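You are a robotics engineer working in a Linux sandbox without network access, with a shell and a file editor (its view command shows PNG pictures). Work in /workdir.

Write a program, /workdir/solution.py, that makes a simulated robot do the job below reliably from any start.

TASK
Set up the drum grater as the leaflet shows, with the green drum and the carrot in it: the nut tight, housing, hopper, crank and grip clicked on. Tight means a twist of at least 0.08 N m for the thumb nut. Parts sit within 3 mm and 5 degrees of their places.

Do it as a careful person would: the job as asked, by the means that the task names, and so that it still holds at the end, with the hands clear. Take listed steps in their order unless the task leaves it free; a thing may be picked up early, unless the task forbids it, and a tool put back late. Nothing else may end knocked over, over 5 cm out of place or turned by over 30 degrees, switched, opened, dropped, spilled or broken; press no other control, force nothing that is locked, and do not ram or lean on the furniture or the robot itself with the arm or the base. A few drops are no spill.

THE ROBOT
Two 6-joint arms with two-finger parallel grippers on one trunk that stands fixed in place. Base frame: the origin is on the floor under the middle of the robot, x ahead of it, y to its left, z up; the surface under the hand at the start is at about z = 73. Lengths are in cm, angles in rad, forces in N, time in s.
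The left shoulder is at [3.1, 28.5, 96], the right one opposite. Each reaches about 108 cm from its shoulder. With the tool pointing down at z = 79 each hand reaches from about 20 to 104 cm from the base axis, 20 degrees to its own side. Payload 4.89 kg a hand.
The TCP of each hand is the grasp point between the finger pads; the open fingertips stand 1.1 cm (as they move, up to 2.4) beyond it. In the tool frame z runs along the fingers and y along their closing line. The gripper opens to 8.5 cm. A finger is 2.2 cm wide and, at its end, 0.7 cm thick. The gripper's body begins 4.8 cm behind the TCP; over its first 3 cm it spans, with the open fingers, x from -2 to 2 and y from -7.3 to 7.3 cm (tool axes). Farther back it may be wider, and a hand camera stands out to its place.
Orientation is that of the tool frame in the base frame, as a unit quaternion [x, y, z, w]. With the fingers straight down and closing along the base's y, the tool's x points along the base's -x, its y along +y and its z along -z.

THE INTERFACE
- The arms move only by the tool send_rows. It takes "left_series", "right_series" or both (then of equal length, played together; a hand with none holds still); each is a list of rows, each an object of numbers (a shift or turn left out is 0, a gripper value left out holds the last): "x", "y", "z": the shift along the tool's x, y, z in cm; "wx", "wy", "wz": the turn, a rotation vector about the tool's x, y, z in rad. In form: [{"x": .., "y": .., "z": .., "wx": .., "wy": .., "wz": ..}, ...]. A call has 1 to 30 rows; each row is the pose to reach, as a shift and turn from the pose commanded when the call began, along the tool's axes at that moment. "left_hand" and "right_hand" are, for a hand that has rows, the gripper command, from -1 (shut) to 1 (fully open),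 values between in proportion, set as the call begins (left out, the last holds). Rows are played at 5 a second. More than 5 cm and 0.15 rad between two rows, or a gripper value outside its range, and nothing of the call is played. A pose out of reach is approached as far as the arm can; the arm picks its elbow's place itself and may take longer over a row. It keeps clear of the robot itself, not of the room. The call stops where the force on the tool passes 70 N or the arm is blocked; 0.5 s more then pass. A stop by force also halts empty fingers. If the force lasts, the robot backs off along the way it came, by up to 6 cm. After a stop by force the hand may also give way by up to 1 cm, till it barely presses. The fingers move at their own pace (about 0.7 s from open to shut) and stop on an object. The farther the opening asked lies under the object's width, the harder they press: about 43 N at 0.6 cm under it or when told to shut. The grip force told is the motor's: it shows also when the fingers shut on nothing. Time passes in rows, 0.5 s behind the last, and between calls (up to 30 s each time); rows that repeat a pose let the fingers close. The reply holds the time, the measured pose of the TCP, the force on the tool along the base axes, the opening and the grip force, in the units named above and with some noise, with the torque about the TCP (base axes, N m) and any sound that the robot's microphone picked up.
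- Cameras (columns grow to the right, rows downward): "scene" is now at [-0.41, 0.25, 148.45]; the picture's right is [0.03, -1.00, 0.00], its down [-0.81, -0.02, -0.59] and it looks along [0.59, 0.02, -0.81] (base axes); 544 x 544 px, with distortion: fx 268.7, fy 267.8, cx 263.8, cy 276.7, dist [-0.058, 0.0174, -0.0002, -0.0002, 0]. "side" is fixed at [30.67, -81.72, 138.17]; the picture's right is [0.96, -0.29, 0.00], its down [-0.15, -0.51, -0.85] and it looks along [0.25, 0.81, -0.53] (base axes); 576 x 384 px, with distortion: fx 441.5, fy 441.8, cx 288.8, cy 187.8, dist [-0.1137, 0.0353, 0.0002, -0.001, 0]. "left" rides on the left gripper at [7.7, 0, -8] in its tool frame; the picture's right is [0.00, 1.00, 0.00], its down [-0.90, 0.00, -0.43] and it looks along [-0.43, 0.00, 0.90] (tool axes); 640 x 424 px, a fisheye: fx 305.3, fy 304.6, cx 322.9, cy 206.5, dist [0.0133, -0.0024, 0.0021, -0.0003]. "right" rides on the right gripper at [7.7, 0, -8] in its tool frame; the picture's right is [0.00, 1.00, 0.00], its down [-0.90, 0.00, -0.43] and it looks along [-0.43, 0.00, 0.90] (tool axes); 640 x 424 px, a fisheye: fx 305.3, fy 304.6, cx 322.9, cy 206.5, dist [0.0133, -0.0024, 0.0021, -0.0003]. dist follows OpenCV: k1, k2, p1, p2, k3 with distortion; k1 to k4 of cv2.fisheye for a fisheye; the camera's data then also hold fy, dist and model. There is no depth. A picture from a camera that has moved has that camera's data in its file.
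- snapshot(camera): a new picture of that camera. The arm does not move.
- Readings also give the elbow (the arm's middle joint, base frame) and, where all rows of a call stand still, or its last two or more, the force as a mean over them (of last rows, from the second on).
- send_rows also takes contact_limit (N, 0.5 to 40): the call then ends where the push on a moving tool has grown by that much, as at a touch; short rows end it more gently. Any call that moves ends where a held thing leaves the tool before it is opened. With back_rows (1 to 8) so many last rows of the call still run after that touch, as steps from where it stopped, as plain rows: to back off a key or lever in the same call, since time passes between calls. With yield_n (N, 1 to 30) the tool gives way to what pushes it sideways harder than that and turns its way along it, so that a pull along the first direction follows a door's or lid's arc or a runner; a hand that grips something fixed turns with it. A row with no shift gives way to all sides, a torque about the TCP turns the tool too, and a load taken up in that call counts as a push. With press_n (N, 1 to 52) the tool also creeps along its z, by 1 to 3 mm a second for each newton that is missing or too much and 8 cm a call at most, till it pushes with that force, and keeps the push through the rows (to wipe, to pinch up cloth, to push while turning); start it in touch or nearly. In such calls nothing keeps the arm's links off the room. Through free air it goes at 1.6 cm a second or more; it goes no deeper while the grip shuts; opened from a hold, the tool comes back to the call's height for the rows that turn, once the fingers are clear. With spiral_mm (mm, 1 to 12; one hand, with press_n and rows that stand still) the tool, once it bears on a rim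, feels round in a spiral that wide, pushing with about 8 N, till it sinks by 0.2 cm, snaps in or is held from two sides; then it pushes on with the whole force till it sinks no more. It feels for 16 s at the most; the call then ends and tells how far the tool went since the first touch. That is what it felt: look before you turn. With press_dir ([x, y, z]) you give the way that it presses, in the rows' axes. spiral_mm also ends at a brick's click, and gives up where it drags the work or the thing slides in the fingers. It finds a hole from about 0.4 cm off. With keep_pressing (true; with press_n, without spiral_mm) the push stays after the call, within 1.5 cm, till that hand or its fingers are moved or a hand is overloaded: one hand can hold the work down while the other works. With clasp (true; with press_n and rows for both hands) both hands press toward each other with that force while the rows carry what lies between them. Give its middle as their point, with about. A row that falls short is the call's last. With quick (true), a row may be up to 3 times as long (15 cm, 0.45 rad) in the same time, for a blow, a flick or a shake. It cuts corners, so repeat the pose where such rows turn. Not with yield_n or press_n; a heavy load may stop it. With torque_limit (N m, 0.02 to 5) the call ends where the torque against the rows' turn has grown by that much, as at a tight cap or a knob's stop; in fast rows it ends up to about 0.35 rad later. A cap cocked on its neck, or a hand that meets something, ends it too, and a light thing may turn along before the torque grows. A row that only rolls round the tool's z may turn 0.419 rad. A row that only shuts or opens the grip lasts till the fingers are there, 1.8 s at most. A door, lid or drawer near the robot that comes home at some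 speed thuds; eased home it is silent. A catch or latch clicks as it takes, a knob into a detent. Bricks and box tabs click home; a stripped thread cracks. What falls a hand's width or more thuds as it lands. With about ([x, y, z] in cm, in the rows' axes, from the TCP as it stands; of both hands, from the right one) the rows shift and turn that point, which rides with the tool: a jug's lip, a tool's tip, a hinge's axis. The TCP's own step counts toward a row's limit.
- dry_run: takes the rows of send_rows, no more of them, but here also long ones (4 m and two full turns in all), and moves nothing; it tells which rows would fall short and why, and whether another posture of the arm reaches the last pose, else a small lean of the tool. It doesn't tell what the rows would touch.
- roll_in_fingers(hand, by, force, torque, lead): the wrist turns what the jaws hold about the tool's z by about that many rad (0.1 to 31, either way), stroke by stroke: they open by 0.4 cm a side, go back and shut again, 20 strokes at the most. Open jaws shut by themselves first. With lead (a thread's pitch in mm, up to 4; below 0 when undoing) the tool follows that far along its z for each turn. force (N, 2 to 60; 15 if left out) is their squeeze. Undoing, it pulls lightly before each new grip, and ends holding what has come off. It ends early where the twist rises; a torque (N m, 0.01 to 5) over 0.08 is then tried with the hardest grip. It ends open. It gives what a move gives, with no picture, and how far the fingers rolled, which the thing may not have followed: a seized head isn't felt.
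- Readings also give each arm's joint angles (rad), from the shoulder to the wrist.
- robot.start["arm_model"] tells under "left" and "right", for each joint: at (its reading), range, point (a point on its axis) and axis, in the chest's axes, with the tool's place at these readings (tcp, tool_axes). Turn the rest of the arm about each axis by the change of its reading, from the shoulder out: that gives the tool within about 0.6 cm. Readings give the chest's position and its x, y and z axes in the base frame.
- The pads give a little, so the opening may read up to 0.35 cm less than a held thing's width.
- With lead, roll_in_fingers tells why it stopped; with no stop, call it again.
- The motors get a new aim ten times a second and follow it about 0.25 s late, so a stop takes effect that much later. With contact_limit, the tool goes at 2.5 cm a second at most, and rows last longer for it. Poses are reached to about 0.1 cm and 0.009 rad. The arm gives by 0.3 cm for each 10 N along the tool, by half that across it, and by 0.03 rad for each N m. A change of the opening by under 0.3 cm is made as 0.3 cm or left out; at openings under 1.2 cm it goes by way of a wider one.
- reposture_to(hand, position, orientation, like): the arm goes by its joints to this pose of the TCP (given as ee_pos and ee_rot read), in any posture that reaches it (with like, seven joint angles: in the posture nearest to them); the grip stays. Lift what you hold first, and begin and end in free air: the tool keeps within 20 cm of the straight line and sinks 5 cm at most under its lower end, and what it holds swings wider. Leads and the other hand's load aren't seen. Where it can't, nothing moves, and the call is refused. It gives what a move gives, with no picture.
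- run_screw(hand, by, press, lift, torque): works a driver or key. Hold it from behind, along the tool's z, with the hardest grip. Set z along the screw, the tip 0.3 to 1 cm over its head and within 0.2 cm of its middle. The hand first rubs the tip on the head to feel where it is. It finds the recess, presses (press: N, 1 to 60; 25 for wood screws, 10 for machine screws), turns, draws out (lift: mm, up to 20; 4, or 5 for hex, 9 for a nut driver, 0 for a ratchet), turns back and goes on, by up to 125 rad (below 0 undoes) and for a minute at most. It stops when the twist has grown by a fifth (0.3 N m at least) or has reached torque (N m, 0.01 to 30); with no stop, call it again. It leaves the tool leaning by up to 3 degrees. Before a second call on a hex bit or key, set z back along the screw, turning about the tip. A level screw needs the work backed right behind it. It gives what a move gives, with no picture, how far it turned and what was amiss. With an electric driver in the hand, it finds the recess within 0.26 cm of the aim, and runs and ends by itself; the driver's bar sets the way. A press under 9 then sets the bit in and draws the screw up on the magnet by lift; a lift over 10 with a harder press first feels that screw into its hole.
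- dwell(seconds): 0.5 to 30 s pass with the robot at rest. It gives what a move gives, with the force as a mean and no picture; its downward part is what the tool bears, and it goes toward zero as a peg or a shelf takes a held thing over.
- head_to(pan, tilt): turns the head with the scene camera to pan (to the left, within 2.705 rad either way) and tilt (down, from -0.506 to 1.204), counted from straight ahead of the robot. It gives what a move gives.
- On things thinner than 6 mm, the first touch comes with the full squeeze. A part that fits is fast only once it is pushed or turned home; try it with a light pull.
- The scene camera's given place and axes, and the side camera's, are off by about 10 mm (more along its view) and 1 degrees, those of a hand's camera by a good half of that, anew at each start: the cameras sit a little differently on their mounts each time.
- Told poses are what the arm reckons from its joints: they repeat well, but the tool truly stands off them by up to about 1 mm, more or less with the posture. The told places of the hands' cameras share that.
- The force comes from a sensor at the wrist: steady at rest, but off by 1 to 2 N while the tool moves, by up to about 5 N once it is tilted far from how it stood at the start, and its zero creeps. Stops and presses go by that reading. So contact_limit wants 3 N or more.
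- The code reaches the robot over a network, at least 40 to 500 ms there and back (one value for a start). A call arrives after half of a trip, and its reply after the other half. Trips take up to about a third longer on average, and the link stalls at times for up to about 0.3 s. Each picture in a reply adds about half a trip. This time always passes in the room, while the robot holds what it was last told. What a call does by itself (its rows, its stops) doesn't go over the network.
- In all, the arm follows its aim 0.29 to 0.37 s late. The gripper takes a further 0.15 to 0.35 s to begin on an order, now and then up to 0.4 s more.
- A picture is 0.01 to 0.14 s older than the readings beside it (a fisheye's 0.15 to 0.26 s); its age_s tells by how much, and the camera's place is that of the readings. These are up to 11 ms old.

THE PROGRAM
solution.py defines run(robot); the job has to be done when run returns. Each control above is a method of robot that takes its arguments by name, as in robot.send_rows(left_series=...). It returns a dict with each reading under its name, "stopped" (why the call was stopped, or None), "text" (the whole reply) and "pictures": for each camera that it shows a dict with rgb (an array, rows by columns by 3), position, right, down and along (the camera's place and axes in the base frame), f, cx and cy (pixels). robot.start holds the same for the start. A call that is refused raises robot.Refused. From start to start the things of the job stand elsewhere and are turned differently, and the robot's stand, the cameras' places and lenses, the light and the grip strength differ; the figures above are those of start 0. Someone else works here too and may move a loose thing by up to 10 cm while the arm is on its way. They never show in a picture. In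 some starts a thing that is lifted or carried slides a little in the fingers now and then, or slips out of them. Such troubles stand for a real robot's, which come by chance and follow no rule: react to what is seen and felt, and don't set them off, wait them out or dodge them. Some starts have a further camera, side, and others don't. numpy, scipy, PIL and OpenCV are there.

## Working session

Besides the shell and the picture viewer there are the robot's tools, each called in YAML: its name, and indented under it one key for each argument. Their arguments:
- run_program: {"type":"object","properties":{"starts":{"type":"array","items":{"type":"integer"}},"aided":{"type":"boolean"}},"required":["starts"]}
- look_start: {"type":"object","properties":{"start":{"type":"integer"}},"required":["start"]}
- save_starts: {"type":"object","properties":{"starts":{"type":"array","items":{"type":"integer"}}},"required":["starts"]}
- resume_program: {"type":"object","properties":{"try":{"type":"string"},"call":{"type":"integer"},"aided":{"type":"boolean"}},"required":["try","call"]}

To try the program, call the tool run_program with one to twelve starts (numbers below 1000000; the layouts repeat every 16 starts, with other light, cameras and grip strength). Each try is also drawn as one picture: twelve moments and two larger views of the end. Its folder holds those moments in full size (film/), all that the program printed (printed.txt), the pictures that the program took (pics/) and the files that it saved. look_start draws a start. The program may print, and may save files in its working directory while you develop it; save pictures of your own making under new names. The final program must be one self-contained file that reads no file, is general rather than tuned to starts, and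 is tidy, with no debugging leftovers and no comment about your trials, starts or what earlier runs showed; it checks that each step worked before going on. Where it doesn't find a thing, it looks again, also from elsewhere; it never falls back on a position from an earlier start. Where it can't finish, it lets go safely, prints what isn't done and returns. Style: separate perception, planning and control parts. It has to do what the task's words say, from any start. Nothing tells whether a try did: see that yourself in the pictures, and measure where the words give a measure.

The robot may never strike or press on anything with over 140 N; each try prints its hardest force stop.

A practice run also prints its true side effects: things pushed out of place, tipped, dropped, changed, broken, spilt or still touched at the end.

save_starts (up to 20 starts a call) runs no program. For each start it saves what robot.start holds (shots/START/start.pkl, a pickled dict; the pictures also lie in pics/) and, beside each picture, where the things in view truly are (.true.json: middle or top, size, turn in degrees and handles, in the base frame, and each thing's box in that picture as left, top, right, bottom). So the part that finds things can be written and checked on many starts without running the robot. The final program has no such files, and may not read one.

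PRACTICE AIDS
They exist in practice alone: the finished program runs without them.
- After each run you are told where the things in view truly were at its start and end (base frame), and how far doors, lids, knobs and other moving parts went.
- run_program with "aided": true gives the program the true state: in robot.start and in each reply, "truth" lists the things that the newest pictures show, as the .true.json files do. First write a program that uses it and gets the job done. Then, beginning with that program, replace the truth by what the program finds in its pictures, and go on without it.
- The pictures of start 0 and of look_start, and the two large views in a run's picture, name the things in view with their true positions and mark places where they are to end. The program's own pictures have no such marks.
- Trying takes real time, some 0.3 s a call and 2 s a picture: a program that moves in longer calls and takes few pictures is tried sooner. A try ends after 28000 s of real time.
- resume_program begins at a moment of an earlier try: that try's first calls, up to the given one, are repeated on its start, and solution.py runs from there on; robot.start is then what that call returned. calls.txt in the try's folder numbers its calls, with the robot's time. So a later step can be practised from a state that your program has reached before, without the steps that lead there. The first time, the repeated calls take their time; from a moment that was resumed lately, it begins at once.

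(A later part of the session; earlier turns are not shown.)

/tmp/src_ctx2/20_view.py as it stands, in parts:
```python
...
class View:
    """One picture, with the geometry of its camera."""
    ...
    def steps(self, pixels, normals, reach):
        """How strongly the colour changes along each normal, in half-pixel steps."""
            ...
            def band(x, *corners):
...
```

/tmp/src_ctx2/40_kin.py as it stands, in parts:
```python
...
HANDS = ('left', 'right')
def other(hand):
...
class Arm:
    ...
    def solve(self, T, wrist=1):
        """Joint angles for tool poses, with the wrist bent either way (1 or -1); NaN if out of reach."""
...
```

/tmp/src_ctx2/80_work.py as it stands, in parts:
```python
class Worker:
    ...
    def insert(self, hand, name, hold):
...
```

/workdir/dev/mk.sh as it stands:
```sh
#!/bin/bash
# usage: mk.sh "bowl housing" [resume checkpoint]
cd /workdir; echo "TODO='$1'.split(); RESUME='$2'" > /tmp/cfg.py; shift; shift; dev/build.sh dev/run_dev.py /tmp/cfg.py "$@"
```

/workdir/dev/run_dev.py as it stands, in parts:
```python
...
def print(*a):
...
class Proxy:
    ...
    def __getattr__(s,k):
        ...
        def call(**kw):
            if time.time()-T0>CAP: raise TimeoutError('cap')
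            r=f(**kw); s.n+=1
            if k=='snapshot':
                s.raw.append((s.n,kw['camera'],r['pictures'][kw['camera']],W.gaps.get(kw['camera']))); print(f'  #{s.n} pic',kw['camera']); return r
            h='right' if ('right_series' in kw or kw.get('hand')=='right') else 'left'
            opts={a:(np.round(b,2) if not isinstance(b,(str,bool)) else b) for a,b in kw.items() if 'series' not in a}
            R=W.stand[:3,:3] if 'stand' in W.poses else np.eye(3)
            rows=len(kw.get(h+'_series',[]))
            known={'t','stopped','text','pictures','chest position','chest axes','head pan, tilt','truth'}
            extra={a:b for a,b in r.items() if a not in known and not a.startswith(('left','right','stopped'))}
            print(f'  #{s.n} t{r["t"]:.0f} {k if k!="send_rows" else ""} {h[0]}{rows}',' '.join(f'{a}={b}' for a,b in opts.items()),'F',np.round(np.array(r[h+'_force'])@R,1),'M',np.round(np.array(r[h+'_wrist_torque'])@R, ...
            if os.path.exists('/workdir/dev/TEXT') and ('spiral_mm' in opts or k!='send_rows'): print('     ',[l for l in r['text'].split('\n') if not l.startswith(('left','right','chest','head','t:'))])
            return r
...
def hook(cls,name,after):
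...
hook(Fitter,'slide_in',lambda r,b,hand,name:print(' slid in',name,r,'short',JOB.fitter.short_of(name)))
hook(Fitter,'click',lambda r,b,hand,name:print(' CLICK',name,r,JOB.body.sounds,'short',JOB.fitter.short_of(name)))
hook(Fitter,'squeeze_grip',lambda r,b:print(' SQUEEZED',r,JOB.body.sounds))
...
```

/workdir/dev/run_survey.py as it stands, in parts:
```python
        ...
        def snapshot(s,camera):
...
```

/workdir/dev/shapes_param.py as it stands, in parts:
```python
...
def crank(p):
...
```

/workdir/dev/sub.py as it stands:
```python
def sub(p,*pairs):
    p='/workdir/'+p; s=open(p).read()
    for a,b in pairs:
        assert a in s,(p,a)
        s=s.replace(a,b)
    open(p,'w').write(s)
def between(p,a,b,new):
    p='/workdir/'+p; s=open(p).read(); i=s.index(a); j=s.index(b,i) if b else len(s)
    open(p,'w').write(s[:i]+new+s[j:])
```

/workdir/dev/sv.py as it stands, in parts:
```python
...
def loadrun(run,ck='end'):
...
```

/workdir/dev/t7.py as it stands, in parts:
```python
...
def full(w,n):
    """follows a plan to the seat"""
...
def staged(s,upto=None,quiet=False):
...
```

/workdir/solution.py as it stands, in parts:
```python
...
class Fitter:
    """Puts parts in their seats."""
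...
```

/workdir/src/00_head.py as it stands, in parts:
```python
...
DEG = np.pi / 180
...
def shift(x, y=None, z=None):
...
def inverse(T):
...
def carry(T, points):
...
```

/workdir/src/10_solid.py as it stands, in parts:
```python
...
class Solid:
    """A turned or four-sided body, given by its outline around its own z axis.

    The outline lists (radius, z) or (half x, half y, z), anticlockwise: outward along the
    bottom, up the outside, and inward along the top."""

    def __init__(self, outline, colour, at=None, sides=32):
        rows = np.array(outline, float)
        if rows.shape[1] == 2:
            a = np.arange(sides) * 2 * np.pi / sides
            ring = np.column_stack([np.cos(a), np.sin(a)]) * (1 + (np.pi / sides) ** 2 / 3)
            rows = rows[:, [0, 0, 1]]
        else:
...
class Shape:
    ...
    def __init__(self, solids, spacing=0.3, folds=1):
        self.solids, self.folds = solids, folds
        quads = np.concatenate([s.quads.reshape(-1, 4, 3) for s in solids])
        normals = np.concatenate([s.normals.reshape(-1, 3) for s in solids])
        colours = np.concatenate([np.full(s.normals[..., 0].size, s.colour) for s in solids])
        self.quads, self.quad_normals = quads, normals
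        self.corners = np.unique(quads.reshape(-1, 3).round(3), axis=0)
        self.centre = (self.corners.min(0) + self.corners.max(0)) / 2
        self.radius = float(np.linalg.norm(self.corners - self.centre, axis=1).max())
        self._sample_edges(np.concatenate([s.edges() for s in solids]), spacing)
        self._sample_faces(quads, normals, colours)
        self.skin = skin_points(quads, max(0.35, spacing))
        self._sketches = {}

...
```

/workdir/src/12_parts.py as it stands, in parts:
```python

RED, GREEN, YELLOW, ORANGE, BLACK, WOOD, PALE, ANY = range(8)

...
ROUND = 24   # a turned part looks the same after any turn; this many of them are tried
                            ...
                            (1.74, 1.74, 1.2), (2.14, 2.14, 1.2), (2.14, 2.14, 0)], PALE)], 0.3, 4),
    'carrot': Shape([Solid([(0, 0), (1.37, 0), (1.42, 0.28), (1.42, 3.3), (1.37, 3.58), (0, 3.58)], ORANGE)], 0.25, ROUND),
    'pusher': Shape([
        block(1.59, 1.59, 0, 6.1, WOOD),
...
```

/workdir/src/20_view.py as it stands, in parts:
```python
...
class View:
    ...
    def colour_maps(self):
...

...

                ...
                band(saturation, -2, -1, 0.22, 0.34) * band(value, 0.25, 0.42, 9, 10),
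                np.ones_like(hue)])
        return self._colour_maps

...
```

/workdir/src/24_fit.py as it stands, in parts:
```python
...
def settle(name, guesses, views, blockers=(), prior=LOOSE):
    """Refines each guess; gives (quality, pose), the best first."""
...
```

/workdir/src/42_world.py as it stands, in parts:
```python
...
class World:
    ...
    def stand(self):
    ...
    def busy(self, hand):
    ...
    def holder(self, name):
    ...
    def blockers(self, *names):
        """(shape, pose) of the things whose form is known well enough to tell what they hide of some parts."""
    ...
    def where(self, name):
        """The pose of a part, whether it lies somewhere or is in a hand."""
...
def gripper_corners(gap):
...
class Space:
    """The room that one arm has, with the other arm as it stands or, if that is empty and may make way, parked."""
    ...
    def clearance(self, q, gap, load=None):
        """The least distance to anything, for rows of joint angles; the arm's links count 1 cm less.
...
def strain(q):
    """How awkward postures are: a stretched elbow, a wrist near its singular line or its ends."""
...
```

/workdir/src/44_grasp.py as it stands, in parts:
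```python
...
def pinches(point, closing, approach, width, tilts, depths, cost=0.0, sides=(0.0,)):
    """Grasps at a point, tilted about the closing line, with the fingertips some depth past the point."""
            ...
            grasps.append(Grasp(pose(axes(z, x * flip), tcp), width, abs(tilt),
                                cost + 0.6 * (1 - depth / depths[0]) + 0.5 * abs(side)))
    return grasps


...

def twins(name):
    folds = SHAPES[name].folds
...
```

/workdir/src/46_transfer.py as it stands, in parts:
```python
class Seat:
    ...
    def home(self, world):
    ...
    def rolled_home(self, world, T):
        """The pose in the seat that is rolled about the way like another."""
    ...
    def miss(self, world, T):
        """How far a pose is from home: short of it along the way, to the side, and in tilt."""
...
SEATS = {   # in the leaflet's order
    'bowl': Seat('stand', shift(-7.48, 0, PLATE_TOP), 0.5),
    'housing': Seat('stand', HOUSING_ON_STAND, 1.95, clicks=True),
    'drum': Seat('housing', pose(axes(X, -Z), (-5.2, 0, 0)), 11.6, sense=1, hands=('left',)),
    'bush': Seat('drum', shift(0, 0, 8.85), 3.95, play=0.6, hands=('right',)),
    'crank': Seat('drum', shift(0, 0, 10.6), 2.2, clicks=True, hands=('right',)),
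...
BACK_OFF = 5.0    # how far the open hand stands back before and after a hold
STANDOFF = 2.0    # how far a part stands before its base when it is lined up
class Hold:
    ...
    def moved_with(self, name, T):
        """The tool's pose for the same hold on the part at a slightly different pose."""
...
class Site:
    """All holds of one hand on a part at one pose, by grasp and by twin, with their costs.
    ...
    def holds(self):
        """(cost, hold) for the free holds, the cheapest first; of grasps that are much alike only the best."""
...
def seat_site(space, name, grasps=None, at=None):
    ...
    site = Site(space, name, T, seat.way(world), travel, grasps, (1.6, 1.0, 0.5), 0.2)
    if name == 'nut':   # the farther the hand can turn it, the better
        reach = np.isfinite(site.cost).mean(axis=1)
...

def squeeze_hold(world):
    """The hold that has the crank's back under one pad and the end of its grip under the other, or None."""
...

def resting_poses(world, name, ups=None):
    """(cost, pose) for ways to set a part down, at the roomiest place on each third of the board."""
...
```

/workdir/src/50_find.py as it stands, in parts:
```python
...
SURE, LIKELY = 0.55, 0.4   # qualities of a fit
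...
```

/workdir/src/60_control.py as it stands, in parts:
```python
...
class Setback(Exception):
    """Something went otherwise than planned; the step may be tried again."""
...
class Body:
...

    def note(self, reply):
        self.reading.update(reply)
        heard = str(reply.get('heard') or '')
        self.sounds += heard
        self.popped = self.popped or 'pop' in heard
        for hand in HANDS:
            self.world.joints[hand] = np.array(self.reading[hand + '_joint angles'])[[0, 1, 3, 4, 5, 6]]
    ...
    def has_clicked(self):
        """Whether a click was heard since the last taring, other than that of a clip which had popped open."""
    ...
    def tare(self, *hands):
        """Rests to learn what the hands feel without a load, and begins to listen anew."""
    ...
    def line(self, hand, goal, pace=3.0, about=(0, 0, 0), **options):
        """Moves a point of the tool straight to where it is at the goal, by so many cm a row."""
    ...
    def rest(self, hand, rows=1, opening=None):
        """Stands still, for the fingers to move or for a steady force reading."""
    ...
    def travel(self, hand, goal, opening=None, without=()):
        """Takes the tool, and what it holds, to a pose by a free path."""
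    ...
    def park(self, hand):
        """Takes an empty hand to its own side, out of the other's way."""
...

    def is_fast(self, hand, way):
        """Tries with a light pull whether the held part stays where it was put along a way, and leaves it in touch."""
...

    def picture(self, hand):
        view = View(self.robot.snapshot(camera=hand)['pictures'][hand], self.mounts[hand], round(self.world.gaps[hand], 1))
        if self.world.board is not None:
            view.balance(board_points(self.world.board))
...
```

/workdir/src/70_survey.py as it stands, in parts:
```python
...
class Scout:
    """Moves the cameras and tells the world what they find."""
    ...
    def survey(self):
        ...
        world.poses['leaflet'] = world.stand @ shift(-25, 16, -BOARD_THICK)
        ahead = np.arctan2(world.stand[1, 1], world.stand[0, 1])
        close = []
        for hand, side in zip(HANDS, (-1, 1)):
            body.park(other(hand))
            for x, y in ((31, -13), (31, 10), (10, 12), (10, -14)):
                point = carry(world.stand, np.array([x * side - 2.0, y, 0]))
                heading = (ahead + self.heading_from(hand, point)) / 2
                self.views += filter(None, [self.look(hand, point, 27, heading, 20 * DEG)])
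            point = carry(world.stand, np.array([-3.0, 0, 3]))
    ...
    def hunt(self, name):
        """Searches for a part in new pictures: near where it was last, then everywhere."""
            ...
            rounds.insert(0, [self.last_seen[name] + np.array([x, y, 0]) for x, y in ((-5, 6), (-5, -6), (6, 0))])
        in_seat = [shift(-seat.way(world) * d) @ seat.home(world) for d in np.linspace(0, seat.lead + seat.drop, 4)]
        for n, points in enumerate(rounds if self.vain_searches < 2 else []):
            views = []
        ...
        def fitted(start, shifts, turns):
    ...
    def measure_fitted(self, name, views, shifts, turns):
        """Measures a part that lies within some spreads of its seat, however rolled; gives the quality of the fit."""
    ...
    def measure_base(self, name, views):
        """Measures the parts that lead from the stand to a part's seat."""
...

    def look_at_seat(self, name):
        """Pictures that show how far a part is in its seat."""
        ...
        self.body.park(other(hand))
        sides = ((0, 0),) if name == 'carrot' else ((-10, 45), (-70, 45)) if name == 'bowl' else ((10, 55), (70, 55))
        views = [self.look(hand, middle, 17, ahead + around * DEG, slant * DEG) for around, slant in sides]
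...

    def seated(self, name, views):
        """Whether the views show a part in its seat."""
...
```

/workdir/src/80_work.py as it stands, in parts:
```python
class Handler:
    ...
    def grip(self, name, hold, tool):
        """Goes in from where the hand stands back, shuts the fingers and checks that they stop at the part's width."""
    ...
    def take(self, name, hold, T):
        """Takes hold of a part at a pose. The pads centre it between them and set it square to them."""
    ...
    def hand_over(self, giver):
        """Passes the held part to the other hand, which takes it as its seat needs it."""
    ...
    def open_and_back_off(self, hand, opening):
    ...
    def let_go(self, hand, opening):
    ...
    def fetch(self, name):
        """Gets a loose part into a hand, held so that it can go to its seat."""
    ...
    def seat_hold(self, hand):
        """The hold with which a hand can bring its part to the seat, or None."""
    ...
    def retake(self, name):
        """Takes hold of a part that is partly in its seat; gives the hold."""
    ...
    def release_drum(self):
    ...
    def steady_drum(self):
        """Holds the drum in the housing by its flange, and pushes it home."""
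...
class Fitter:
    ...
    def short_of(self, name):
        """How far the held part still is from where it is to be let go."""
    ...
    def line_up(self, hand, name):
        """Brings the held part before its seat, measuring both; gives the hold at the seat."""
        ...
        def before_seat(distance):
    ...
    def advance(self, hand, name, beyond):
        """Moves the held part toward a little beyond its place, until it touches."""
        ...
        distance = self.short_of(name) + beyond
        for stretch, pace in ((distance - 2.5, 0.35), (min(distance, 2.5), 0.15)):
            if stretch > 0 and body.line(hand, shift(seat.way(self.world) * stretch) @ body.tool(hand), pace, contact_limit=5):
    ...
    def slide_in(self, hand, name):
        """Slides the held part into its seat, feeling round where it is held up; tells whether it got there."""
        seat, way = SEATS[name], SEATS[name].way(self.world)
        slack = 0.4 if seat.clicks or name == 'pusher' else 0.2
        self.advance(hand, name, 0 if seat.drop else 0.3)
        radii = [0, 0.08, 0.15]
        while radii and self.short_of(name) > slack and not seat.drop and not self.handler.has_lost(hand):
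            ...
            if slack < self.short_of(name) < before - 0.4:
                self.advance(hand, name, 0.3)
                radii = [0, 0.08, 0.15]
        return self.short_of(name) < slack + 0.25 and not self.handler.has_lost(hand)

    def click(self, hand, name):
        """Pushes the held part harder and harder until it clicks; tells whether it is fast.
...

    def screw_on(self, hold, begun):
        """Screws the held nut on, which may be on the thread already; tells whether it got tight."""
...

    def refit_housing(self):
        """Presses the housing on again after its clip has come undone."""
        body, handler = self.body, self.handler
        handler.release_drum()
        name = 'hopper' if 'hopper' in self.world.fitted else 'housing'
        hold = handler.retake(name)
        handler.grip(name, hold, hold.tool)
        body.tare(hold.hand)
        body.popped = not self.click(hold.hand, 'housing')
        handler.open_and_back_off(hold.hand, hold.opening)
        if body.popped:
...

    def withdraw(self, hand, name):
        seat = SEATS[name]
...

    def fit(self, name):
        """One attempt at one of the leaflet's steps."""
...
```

View /tmp/a.png

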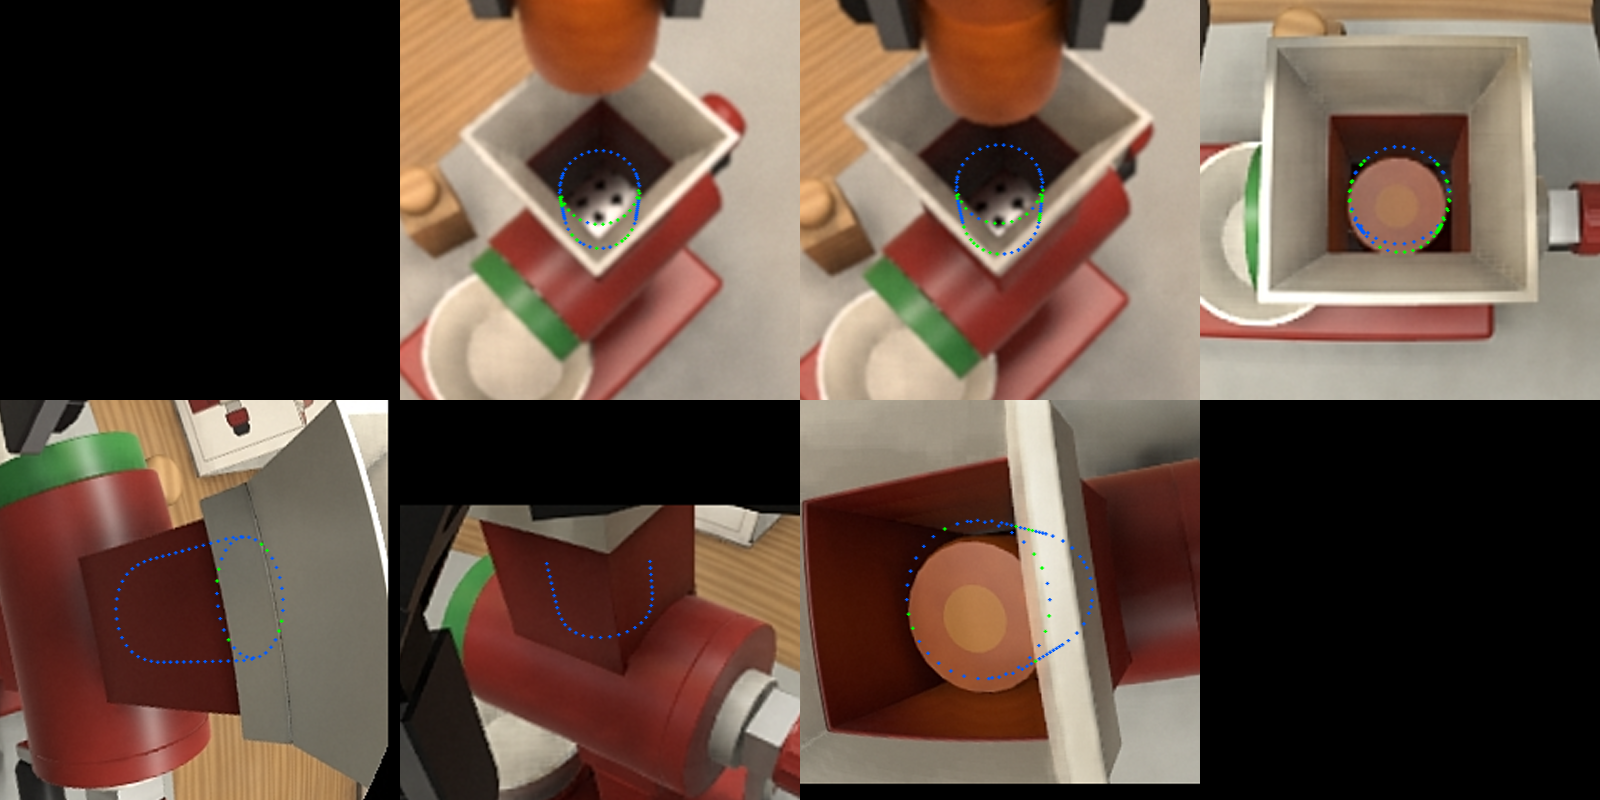

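```bash
cd /workdir; cat > /tmp/e2.py <<'E'
import sys; sys.path.insert(0,'/workdir/dev')
from sub import *
sub('src/10_solid.py',("np.full(s.normals[..., 0].size, s.colour) for s in solids","np.resize(s.colour, len(s.normals)).repeat(s.normals.shape[1]) for s in solids"),
 ("bottom, up the outside, and inward along the top.\"\"\"","bottom, up the outside, and inward along the top. It has one colour, or one for each stretch.\"\"\""))
sub('src/12_parts.py',("WOOD, PALE, ANY = range(8)","WOOD, PALE, CUT, ANY = range(9)"),
 ("(0, 3.58)], ORANGE)], 0.25, ROUND),","(0, 3.58)],\n                           [CUT, ORANGE, ORANGE, ORANGE, CUT])], 0.25, ROUND),"))
sub('src/20_view.py',("""                np.ones_like(hue)])""","""                band(hue, 2, 9, 40, 48) * band(saturation, 0.25, 0.38, 2, 3) * lit,
                np.ones_like(hue)])"""))
sub('src/44_grasp.py',("cost + 0.6 * (1 - depth / depths[0]) + 0.5 * abs(side)","cost + 0.6 * (1 - depth / depths[0]) + 0.5 * abs(side)"),
 ("def twins(name):",'''def pushes_on(name):
    """Grasps that make a part click on without trusting to friction.

    The fingers' ends stand just short of its rim or hub; the grip is squeezed together with the crank."""
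    return {
        'housing': lambda: (pinches([0.48, 0, 8.24], Y, -Z, 2.93, (0,), (-0.4,))
                            + pinches([0, 0, 8.24], X, -Z, 2.93, (0,), (-0.4,), 0.5)),
        'hopper': lambda: pinches([0, 0, 3.57], Y, -Z, 4.8, (0,), (-0.4,)),
        'crank': lambda: [g for tilt in (15, 30, 45, 60) for g in
                          pinches([0, 0, 1.19], Y, -Z, 1.25, (tilt, -tilt), (-0.5,), tilt / 60, (1.1,))],
        'grip': lambda: pinches([0, 0, 1.43], Z, -X, 4.3, (0,), (0.9,)),
    }[name]()


def twins(name):'''))
between('src/46_transfer.py',"def squeeze_hold(","def resting_poses(",'''def push_hold(world, name, T):
    """The best hold of pushes_on for a part at a pose in its seat."""
    without, slacks = (['crank', 'grip'], (2.0, 1.5)) if name == 'grip' else ([name], (0.0,))
    options = []
    for hand in HANDS:
        if not world.busy(hand):
            space = Space(world, hand, without, making_way=True)
            site = Site(space, name, T, travel=0.0, grasps=pushes_on(name), slacks=slacks, upright=0.2)
            site.cost[site.tools[..., 2, 0] < -0.1] += 1.0   # better with the camera on top
            options += itertools.islice(site.holds(), 1)
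    return min(options, key=lambda option: option[0], default=(np.inf, None))[1]


''')
sub('src/46_transfer.py',("""    if name == 'nut':   # the farther""","""    drawn_back = strain(space.arm.solve(shift(-site.way * (travel + 1.5)) @ site.tools))
    site.cost += np.nan_to_num(drawn_back, nan=3.0).reshape(site.cost.shape) / 2
    if name == 'nut':   # the farther"""))
sub('src/60_control.py',("""    def note(self, reply):
        self.reading.update(reply)
        heard = str(reply.get('heard') or '')
        self.sounds += heard
        self.popped = self.popped or 'pop' in heard
""","""    def listen(self, reply):
        heard = str(reply.get('heard') or '')
        self.sounds += heard
        self.popped = self.popped or 'pop' in heard
        return reply

    def note(self, reply):
        self.reading.update(self.listen(reply))
"""),
 ("View(self.robot.snapshot(camera=hand)['pictures'][hand], self.mounts[hand], round(self.world.gaps[hand], 1))",
  "View(reply['pictures'][hand], self.mounts[hand], round(self.world.gaps[hand], 1))"),
 ("    def picture(self, hand):\n","    def picture(self, hand):\n        reply = self.listen(self.robot.snapshot(camera=hand))\n"),
 ("""    def is_fast(self""","""    def touch(self, hand, way, distance):
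        \"\"\"Creeps along a direction until the tool meets something; tells whether it did.\"\"\"
        return bool(self.line(hand, shift(way * distance) @ self.tool(hand), 0.06, contact_limit=3.5))

    def is_fast(self"""))
between('src/80_work.py',"    def click(","    def screw_on(",'''    def push_harder(self, hand, name, most):
        """Pushes harder and harder until a part clicks; tells whether it did.

        The crank is pushed against the left hand, in small steps so that the stand never takes much of the push."""
        body, backed = self.body, name == 'crank'
        push = body.clasp if backed else functools.partial(body.press, hand, SEATS[name].way(self.world))
        force = 0
        while force < most and not body.has_clicked():
            force += 4.5 if backed or force else 18
            push(force, 4)
        while force > 1.5:
            force = max(1.5, force - 7) if backed else 1.5
            push(force, 4)
        return body.has_clicked()

    def before_push(self, name):
        """Takes a hand before a part that sits in its seat, for one of pushes_on; gives the hold and the tool's pose for it."""
        body, world = self.body, self.world
        hold = push_hold(world, name, SEATS[name].rolled_home(world, world.poses[name]))
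        if not hold:
            raise Setback(f'there is no way to push the {name} home')
        body.park(other(hold.hand))
        body.travel(hold.hand, hold.tool @ shift(0, 0, -BACK_OFF), hold.opening)
        self.scout.measure_base(name, [body.picture(hold.hand)])
        return hold, hold.moved_with(name, SEATS[name].rolled_home(world, hold.part))

    def brace_drum(self):
        """Changes the left hand's hold on the drum's flange for a touch on its end."""
        body, way = self.body, SEATS['drum'].way(self.world)
        body.rest('left', 2, 7.5)
        pads = carry(body.tool('left'), gripper_corners(5.0)[:16])
        overlap = ((pads - SEATS['drum'].home(self.world)[:3, 3]) @ way).max()
        body.line('left', shift(-way * (overlap + 0.4)) @ body.tool('left'), 1.0)
        body.rest('left', 3, 5.0)
        body.touch('left', way, 0.8)

    def press_home(self, name):
        """Pushes with the ends of the fingers on a part that sits in its seat; tells whether it clicked."""
        body, backed = self.body, name == 'crank'
        hold, tool = self.before_push(name)
        if backed:
            self.brace_drum()
        body.line(hold.hand, tool @ shift(0, 0, -2), 1.5)
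        body.line(hold.hand, tool, 0.3, contact_limit=5)
        body.tare(hold.hand)
        clicked = body.touch(hold.hand, SEATS[name].way(self.world), 1.0) and self.push_harder(hold.hand, name, 36)
        body.line(hold.hand, body.tool(hold.hand) @ shift(0, 0, -BACK_OFF), 1.5)
        self.handler.release_drum()
        return clicked

    def squeeze_grip(self):
        """Squeezes grip and crank together in one hand, which leaves the stand unloaded; tells whether the grip clicked."""
        self.handler.release_drum()
        hold, tool = self.before_push('grip')
        self.handler.grip('grip', hold, tool)
        self.body.rest(hold.hand, 2)
        self.handler.open_and_back_off(hold.hand, hold.opening)
        return self.body.has_clicked()

''')
between('src/80_work.py',"    def refit_housing(","    def withdraw(",'''    def refit_housing(self):
        """Presses the housing on again after its clip has come undone."""
        self.handler.release_drum()
        self.body.popped = False
        clicked = self.press_home('hopper' if 'hopper' in self.world.fitted else 'housing')
        if not clicked and self.scout.standing_proud('housing', self.scout.look_at_seat('housing')):
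            self.body.popped = True
            raise Setback('the housing has come undone')

''')
between('src/80_work.py',"    def fit(self","",'''    def take_to_seat(self, name):
        """Gets a part before its seat, or takes it where it is in there already; gives the hold and which of these it was."""
        world, handler, seat = self.world, self.handler, SEATS[name]
        backed = seat.base in ('drum', 'crank')
        if not backed:
            handler.release_drum()
        if not world.holder(name) and name not in world.poses:
            self.scout.hunt(name)
        begun = not world.holder(name) and seat.begun(world, world.poses[name])
        if not world.holder(name) and not begun:
            handler.fetch(name)
        if not begun and not handler.seat_hold(world.holder(name)):
            handler.hand_over(world.holder(name))
        if backed:
            handler.steady_drum()
        if begun:
            hold = handler.retake(name)
            handler.take(name, hold, world.poses[name])
        else:
            hold = self.line_up(world.holder(name), name)
        self.body.tare(*(HANDS if backed else [hold.hand]))
        return hold, begun

    def put_in(self, name):
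        """Brings a part home and lets it go; tells whether it was felt or heard to become fast, if it has to."""
        world, seat = self.world, SEATS[name]
        hold, begun = self.take_to_seat(name)
        if name == 'nut':
            fast = self.screw_on(hold, begun)
        elif self.slide_in(hold.hand, name):
            fast = not seat.clicks or name != 'grip' and self.push_harder(hold.hand, name, 30)
        else:
            self.withdraw(hold.hand, name)
            raise Setback(f'the {name} did not go into its seat')
        if name == 'drum':
            world.poses[name], world.held[hold.hand], world.steadying = world.where(name), None, True
        else:
            self.handler.let_go(hold.hand, hold.opening)
        if seat.clicks or seat.drop:
            world.poses[name] = seat.rolled_home(world, world.poses[name])
        if seat.clicks and not fast:
            fast = self.squeeze_grip() if name == 'grip' else self.press_home(name)
        return fast

    def fit(self, name):
        """One attempt at one of the leaflet's steps."""
        world, scout, seat = self.world, self.scout, SEATS[name]
        fast = self.put_in(name)
        self.body.popped = self.body.popped and name != 'housing'
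        views = scout.look_at_seat(name)
        if not scout.seated(name, views) or not fast and (not seat.clicks or scout.standing_proud(name, views)):
            raise Setback(f'the {name} is not home')
        world.fitted.append(name)
''')
sub('src/80_work.py',("""        body.park(other(hand))
        body.travel(hand, before_seat(STANDOFF + 3))
""","""        body.park(other(hand))
        room = Space(world, hand).clearance(world.arms[hand].solve([before_seat(STANDOFF + d) for d in (3, 2, 1)]),
                                            world.gaps[hand], world.held[hand])
        body.travel(hand, before_seat(STANDOFF + 3 - np.append(room > 0.5, True).argmax()))
"""),
 ("""        self.advance(hand, name, 0 if seat.drop else 0.3)
        radii""","""        beyond = 0 if seat.drop else -0.15 if name == 'drum' else 0.3
        self.advance(hand, name, beyond)
        radii"""),
 ("""                self.advance(hand, name, 0.3)
""","""                self.advance(hand, name, beyond)
"""),
 ("slack = 0.4 if seat.clicks or name == 'pusher' else 0.2","slack = 0.2 if name == 'bowl' else 0.35"),
 ("(min(distance, 2.5), 0.15))","(min(distance, 2.5), 0.12))"))
sub('src/70_survey.py',("""        in_seat = [shift""","""        near_seat = np.linalg.norm(self.last_seen.get(name, np.inf) - seat.home(world)[:3, 3]) < 12
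        in_seat = [shift"""),
 ("""        for n, points in enumerate(rounds""","""        if near_seat and self.vain_searches < 2:
            views = self.look_at_seat(name, 20 * DEG)
            self.measure_base(name, views)
            fit, T = settle(name, in_seat, views, world.blockers(name))[0]
            if fit > LIKELY and seat.begun(world, T):
                world.poses[name] = T
                return
        for n, points in enumerate(rounds"""),
 ("""    def look_at_seat(self, name):""","""    def look_at_seat(self, name, aside=0.0):"""),
 ("""        ahead = np.arctan2(world.stand[1, 1], world.stand[0, 1])
        hand = 'left' if name == 'bowl'""","""        ahead = np.arctan2(world.stand[1, 1], world.stand[0, 1]) + aside
        hand = 'left' if name == 'bowl'"""),
 ("sides = ((0, 0),) if name == 'carrot'","sides = ((0, 0), (90, 6)) if name == 'carrot'"),
 ("""    def seated(self""","""    def standing_proud(self, name, views):
        \"\"\"Whether the views show a part short of its seat by the way that it goes as it clicks.\"\"\"
        self.measure_base(name, views)
        fit = self.measure_fitted(name, views, 0.3, (0.05, 0.05, 0.1))
        return fit < 0.3 or SEATS[name].miss(self.world, self.world.poses[name])[0] > 0.12

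    def seated(self"""))
sub('dev/run_dev.py',("hook(Fitter,'click',lambda r,b,hand,name:print(' CLICK',name,r,JOB.body.sounds,'short',JOB.fitter.short_of(name)))",
 "hook(Fitter,'push_harder',lambda r,b,hand,name,most:print(' CLICK',name,r,JOB.body.sounds,'grip force',JOB.body.reading['left_grasp_force'],JOB.body.reading['right_grasp_force']))\nhook(Fitter,'press_home',lambda r,b,name:print(' PRESSED HOME',name,r))"),
 ("print(f'  #{s.n} pic',kw['camera']); return r","print(f'  #{s.n} pic',kw['camera']); r.get('heard') and print('  # heard in snapshot',r['heard']); return r"))
sub('dev/t11.py',("h=squeeze_hold(w)","h=push_hold(w,'grip',SEATS['grip'].home(w))"))
E
python3 /tmp/e2.py; dev/build.sh; export OPENBLAS_NUM_THREADS=1
cat > dev/t11.py <<'E'
__name__='x'
exec(open('/workdir/dev/t7.py').read())
for s in map(int,sys.argv[1:]):
  for n,up in (('housing','drum'),('crank','nut'),('grip','hopper'),('hopper','carrot')):
    w=staged(s,up,True); t=time.time()
    h=push_hold(w,n,SEATS[n].home(w))
    print(s,n,None if h is None else (h.hand,h.opening,carry(inverse(w.stand),h.tool[:3,3]).round(2),(h.tool[:3,2]@w.stand[:3,:3]).round(2),(h.tool[:3,0]@w.stand[:3,:3]).round(2),w.arms[h.hand].solve(h.tool)[0].round(2)),round(time.time()-t,1))
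E
python3 dev/t11.py 1 5 6; python3 dev/t7.py 5 3
python3 - <<'E'
exec(open('/workdir/dev/sv.py').read())
w,V=loadrun('015_start19')
T=SEATS['carrot'].home(w); w.poses['carrot']=T
from types import SimpleNamespace
s=Scout(SimpleNamespace(world=w))
print(s.seated('carrot',[V[369]]),s.measure_fitted('carrot',[V[369]],0.3,(0.05,0.05,0.1)),SEATS['carrot'].miss(w,w.poses['carrot']))
w.poses['carrot']=T
print('empty',s.measure_fitted('carrot',[V[358]],0.3,(0.05,0.05,0.1)))
E
```

```text
1 housing ('right', np.float64(2.93), array([ 0. ,  0. , 23.2]), array([-0.,  0., -1.]), array([1., 0., 0.]), array([ 0.46,  0.39,  1.53,  1.92,  1.57, -1.11])) 0.0
1 crank ('right', np.float64(1.25), array([ 9.24,  0.  , 11.9 ]), array([-0.97, -0.  , -0.26]), array([-0.26, -0.  ,  0.97]), array([-0.12,  0.57,  2.12,  2.26,  0.29,  1.13])) 0.0
1 grip ('right', np.float64(6.3), array([7.1 , 1.12, 6.45]), array([-0.  , -0.87, -0.5 ]), array([ 0.  , -0.5 ,  0.87]), array([0.26, 1.07, 0.9 , 0.93, 1.35, 0.13])) 0.2
1 hopper ('left', np.float64(4.8), array([-0.48,  0.  , 25.33]), array([-0.,  0., -1.]), array([-1., -0., -0.]), array([ 0.51,  0.43,  1.42,  1.85,  1.57, -1.06])) 0.0
5 housing ('left', np.float64(2.93), array([ 0. ,  0. , 23.2]), array([-0., -0., -1.]), array([-1., -0., -0.]), array([ 0.34,  0.8 ,  0.88,  1.68,  1.57, -0.45])) 0.0
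5 crank None 0.0
5 grip ('left', np.float64(6.3), array([ 7.1 , -1.12,  6.45]), array([ 0.  ,  0.87, -0.5 ]), array([0.  , 0.5 , 0.87]), array([ 0.62,  1.24,  0.87,  2.38,  2.59, -1.89])) 0.1
5 hopper ('left', np.float64(4.8), array([-0.48,  0.  , 25.33]), array([-0., -0., -1.]), array([-1., -0., -0.]), array([ 0.33,  0.78,  0.86,  1.64,  1.57, -0.45])) 0.0
6 housing ('right', np.float64(2.93), array([-0. ,  0. , 23.2]), array([ 0., -0., -1.]), array([ 1.,  0., -0.]), array([ 0.24,  0.57,  1.27,  1.84,  1.57, -1.33])) 0.0
6 crank ('right', np.float64(1.25), array([ 9.24,  0.  , 11.9 ]), array([-0.97, -0.  , -0.26]), array([-0.26,  0.  ,  0.97]), array([-0.25,  0.76,  1.61,  1.62,  0.36,  0.8 ])) 0.0
6 grip ('left', np.float64(6.3), array([ 7.1 , -1.12,  6.45]), array([ 0.  ,  0.87, -0.5 ]), array([-0.  ,  0.5 ,  0.87]), array([ 0.77,  1.18,  1.16,  3.23,  2.22, -2.69])) 0.1
6 hopper ('right', np.float64(4.8), array([-0.48, -0.  , 25.33]), array([ 0., -0., -1.]), array([-0., -1., -0.]), array([0.25, 0.56, 1.22, 1.78, 1.57, 0.25])) 0.0
5 bowl c0.3 l0w0.4>seat 0s | housing c6.6 r30w3.7>other hand l60w4.0 o5.6 c0.8 ang116 3s | drum c0.7 l0w5.8>seat 2s | bush c2.9 r45w3.2>seat 1s | crank (free) c12.4 r0w2.0>down(up[0. 0. 1.]) c8.1 l0w1.0>other hand r90w2.0 o3.6 c1.3 ang90 7s | nut c6.3 r45w2.8>seat [-0.5  0.8] 3s | grip c6.0 r105w2.1>down(up[1. 0. 0.]) c1.6 r60w2.1>seat 4s | hopper c0.5 r30w5.8>seat 0s | carrot c1.7 l0w2.9>seat 5s | pusher c0.5 l0w3.2>seat 1s
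3 bowl c0.3 l0w0.4>seat 0s | housing c1.9 r45w4.0>seat 0s | drum c0.7 l0w5.8>seat 0s | bush c1.4 r0w3.2>seat 2s | crank c1.3 r0w2.0>seat 0s | nut c1.4 r0w2.8>seat [-2.6  3. ] 1s | grip c2.4 r60w2.1>seat 1s | hopper c0.3 r15w5.8>seat 0s | carrot c1.6 l0w2.9>seat 7s | pusher c0.4 l0w2.6>seat 1s
True 0.8666098660252941 (np.float64(-0.2530270341599845), np.float64(0.21714616857218408), 0.013093786252185251)
empty 0.029475936417601767
```

```bash
cd /workdir; python3 - <<'E'
import sys; sys.path.insert(0,'/workdir/dev')
from sub import *
sub('src/44_grasp.py',("""        'crank': lambda: [g for tilt in (15, 30, 45, 60) for g in
                          pinches([0, 0, 1.19], Y, -Z, 1.25, (tilt, -tilt), (-0.5,), tilt / 60, (1.1,))],
""","""        'crank': lambda: [g for tilt in (15, 30, 45, 60) for c in (Y, X + Y, X - Y, X) for g in
                          pinches([0, 0, 1.19], c, -Z, 1.25, (tilt, -tilt), (-0.5,), tilt / 60, (1.1,))],
"""))
E
export OPENBLAS_NUM_THREADS=1; python3 dev/t11.py 1 5 | grep crank
cat > /tmp/ov.py <<'E'
_ph=Fitter.push_harder
Fitter.push_harder=lambda s,h,n,m:_ph(s,h,n,12 if m==30 else m)
E
dev/mk.sh "" "" /tmp/ov.py; tail -4 solution.py
```

```text
1 crank ('right', np.float64(1.25), array([ 9.24, -0.21, 11.99]), array([-0.97, -0.18, -0.18]), array([-0.26,  0.68,  0.68]), array([-0.11,  0.62,  1.88,  1.49,  0.35,  1.33])) 0.1
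5 crank ('right', np.float64(1.25), array([ 8.97, -0.92, 13.12]), array([-0.71,  0.5 , -0.5 ]), array([-0.71, -0.5 ,  0.5 ]), array([0.05, 1.  , 1.03, 1.83, 0.54, 0.38])) 0.0
        finish(proxy,JOB.body); _print('real',round(time.time()-T0),'cpu',round(time.process_time()))
TODO=''.split(); RESUME=''
_ph=Fitter.push_harder
Fitter.push_harder=lambda s,h,n,m:_ph(s,h,n,12 if m==30 else m)
```

run_program:
  starts: [22,37]

```text
start 22: the program ran to its end; ended at 569 s after 223 calls; force stops 0; side effects: none; picture: runs/016_start22/film.png
truly, at the start (base frame, cm): catch bowl middle [84.0, -14.3, 76.2], turned -106.0 degrees; green grating drum middle [64.9, 19.6, 78.2], turned 101.0 degrees; white bush middle [67.0, -46.3, 75.0], turned -167.0 degrees; carrot piece middle [88.9, -4.8, 74.4], turned -89.0 degrees; wooden pusher middle [84.6, 3.0, 78.4], turned 6.0 degrees; grater housing middle [59.4, -10.4, 77.0], turned -66.0 degrees; grater crank middle [66.9, -38.1, 76.4], turned -90.0 degrees; thumb nut middle [51.7, -2.6, 75.1], turned -101.0 degrees; black crank grip middle [59.8, -36.7, 75.3], turned -79.0 degrees; grater hopper middle [70.8, -22.7, 76.0], turned 125.0 degrees; yellow grating drum middle [55.4, 19.6, 78.2], turned 162.0 degrees; grey parts board middle [66.9, -7.0, 74.9], turned -90.0 degrees; grater stand middle [71.4, -7.5, 78.6], turned -90.0 degrees
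truly, at the end (base frame, cm): catch bowl middle [71.3, -4.5, 77.8], turned -116.0 degrees; green grating drum middle [71.4, -12.5, 86.3], turned -179.0 degrees; white bush middle [67.0, -46.3, 75.0], turned -167.0 degrees; carrot piece middle [88.9, -4.8, 74.4], turned -89.0 degrees; wooden pusher middle [84.6, 3.0, 78.4], turned 6.0 degrees; grater housing middle [71.4, -11.8, 88.0], turned -90.0 degrees; grater crank middle [66.9, -38.1, 76.4], turned -90.0 degrees; thumb nut middle [51.7, -2.6, 75.1], turned -101.0 degrees; black crank grip middle [59.8, -36.7, 75.3], turned -79.0 degrees; grater hopper middle [70.8, -22.7, 76.0], turned 125.0 degrees; yellow grating drum middle [55.4, 19.6, 78.2], turned 166.0 degrees
real 563 cpu 108

start 37: the program ran to its end; ended at 618 s after 239 calls; force stops 0; side effects: none; picture: runs/016_start37/film.png
truly, at the start (base frame, cm): catch bowl middle [58.3, 2.3, 76.2], turned -72.0 degrees; green grating drum middle [49.7, 20.9, 78.2], turned 163.0 degrees; white bush middle [87.8, -23.9, 75.0], turned -22.0 degrees; carrot piece middle [48.6, 32.4, 76.0], turned -82.0 degrees; wooden pusher middle [57.7, 22.2, 78.4], turned 170.0 degrees; grater housing middle [91.8, 7.4, 76.8], turned 91.0 degrees; grater crank middle [91.9, -18.5, 76.4], turned -45.0 degrees; thumb nut middle [82.6, -15.3, 75.1], turned 166.0 degrees; black crank grip middle [87.2, -4.5, 75.3], turned -104.0 degrees; grater hopper middle [97.0, -14.4, 76.0], turned 144.0 degrees; yellow grating drum middle [43.0, 14.1, 78.2], turned -145.0 degrees; grater stand middle [73.5, 6.3, 78.6], turned -45.0 degrees; grey parts board middle [69.9, 3.5, 74.9], turned -45.0 degrees; grater leaflet middle [79.1, 43.2, 86.3],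 turned -49.0 degrees
truly, at the end (base frame, cm): catch bowl middle [71.4, 8.4, 77.8], turned 158.0 degrees; green grating drum middle [77.0, 2.8, 86.3], turned 48.0 degrees; white bush middle [87.8, -23.9, 75.0], turned -22.0 degrees; carrot piece middle [48.6, 32.4, 76.0], turned -82.0 degrees; wooden pusher middle [57.7, 22.2, 78.4], turned 170.0 degrees; grater housing middle [76.5, 3.3, 88.0], turned -45.0 degrees; grater crank middle [91.9, -18.5, 76.4], turned -45.0 degrees; thumb nut middle [82.6, -15.3, 75.1], turned 166.0 degrees; black crank grip middle [87.2, -4.5, 75.3], turned -104.0 degrees; grater hopper middle [97.0, -14.4, 76.0], turned 144.0 degrees; yellow grating drum middle [43.0, 14.1, 78.2], turned -145.0 degrees; grater leaflet middle [79.1, 43.2, 86.3], turned -49.0 degrees
real 595 cpu 115
```

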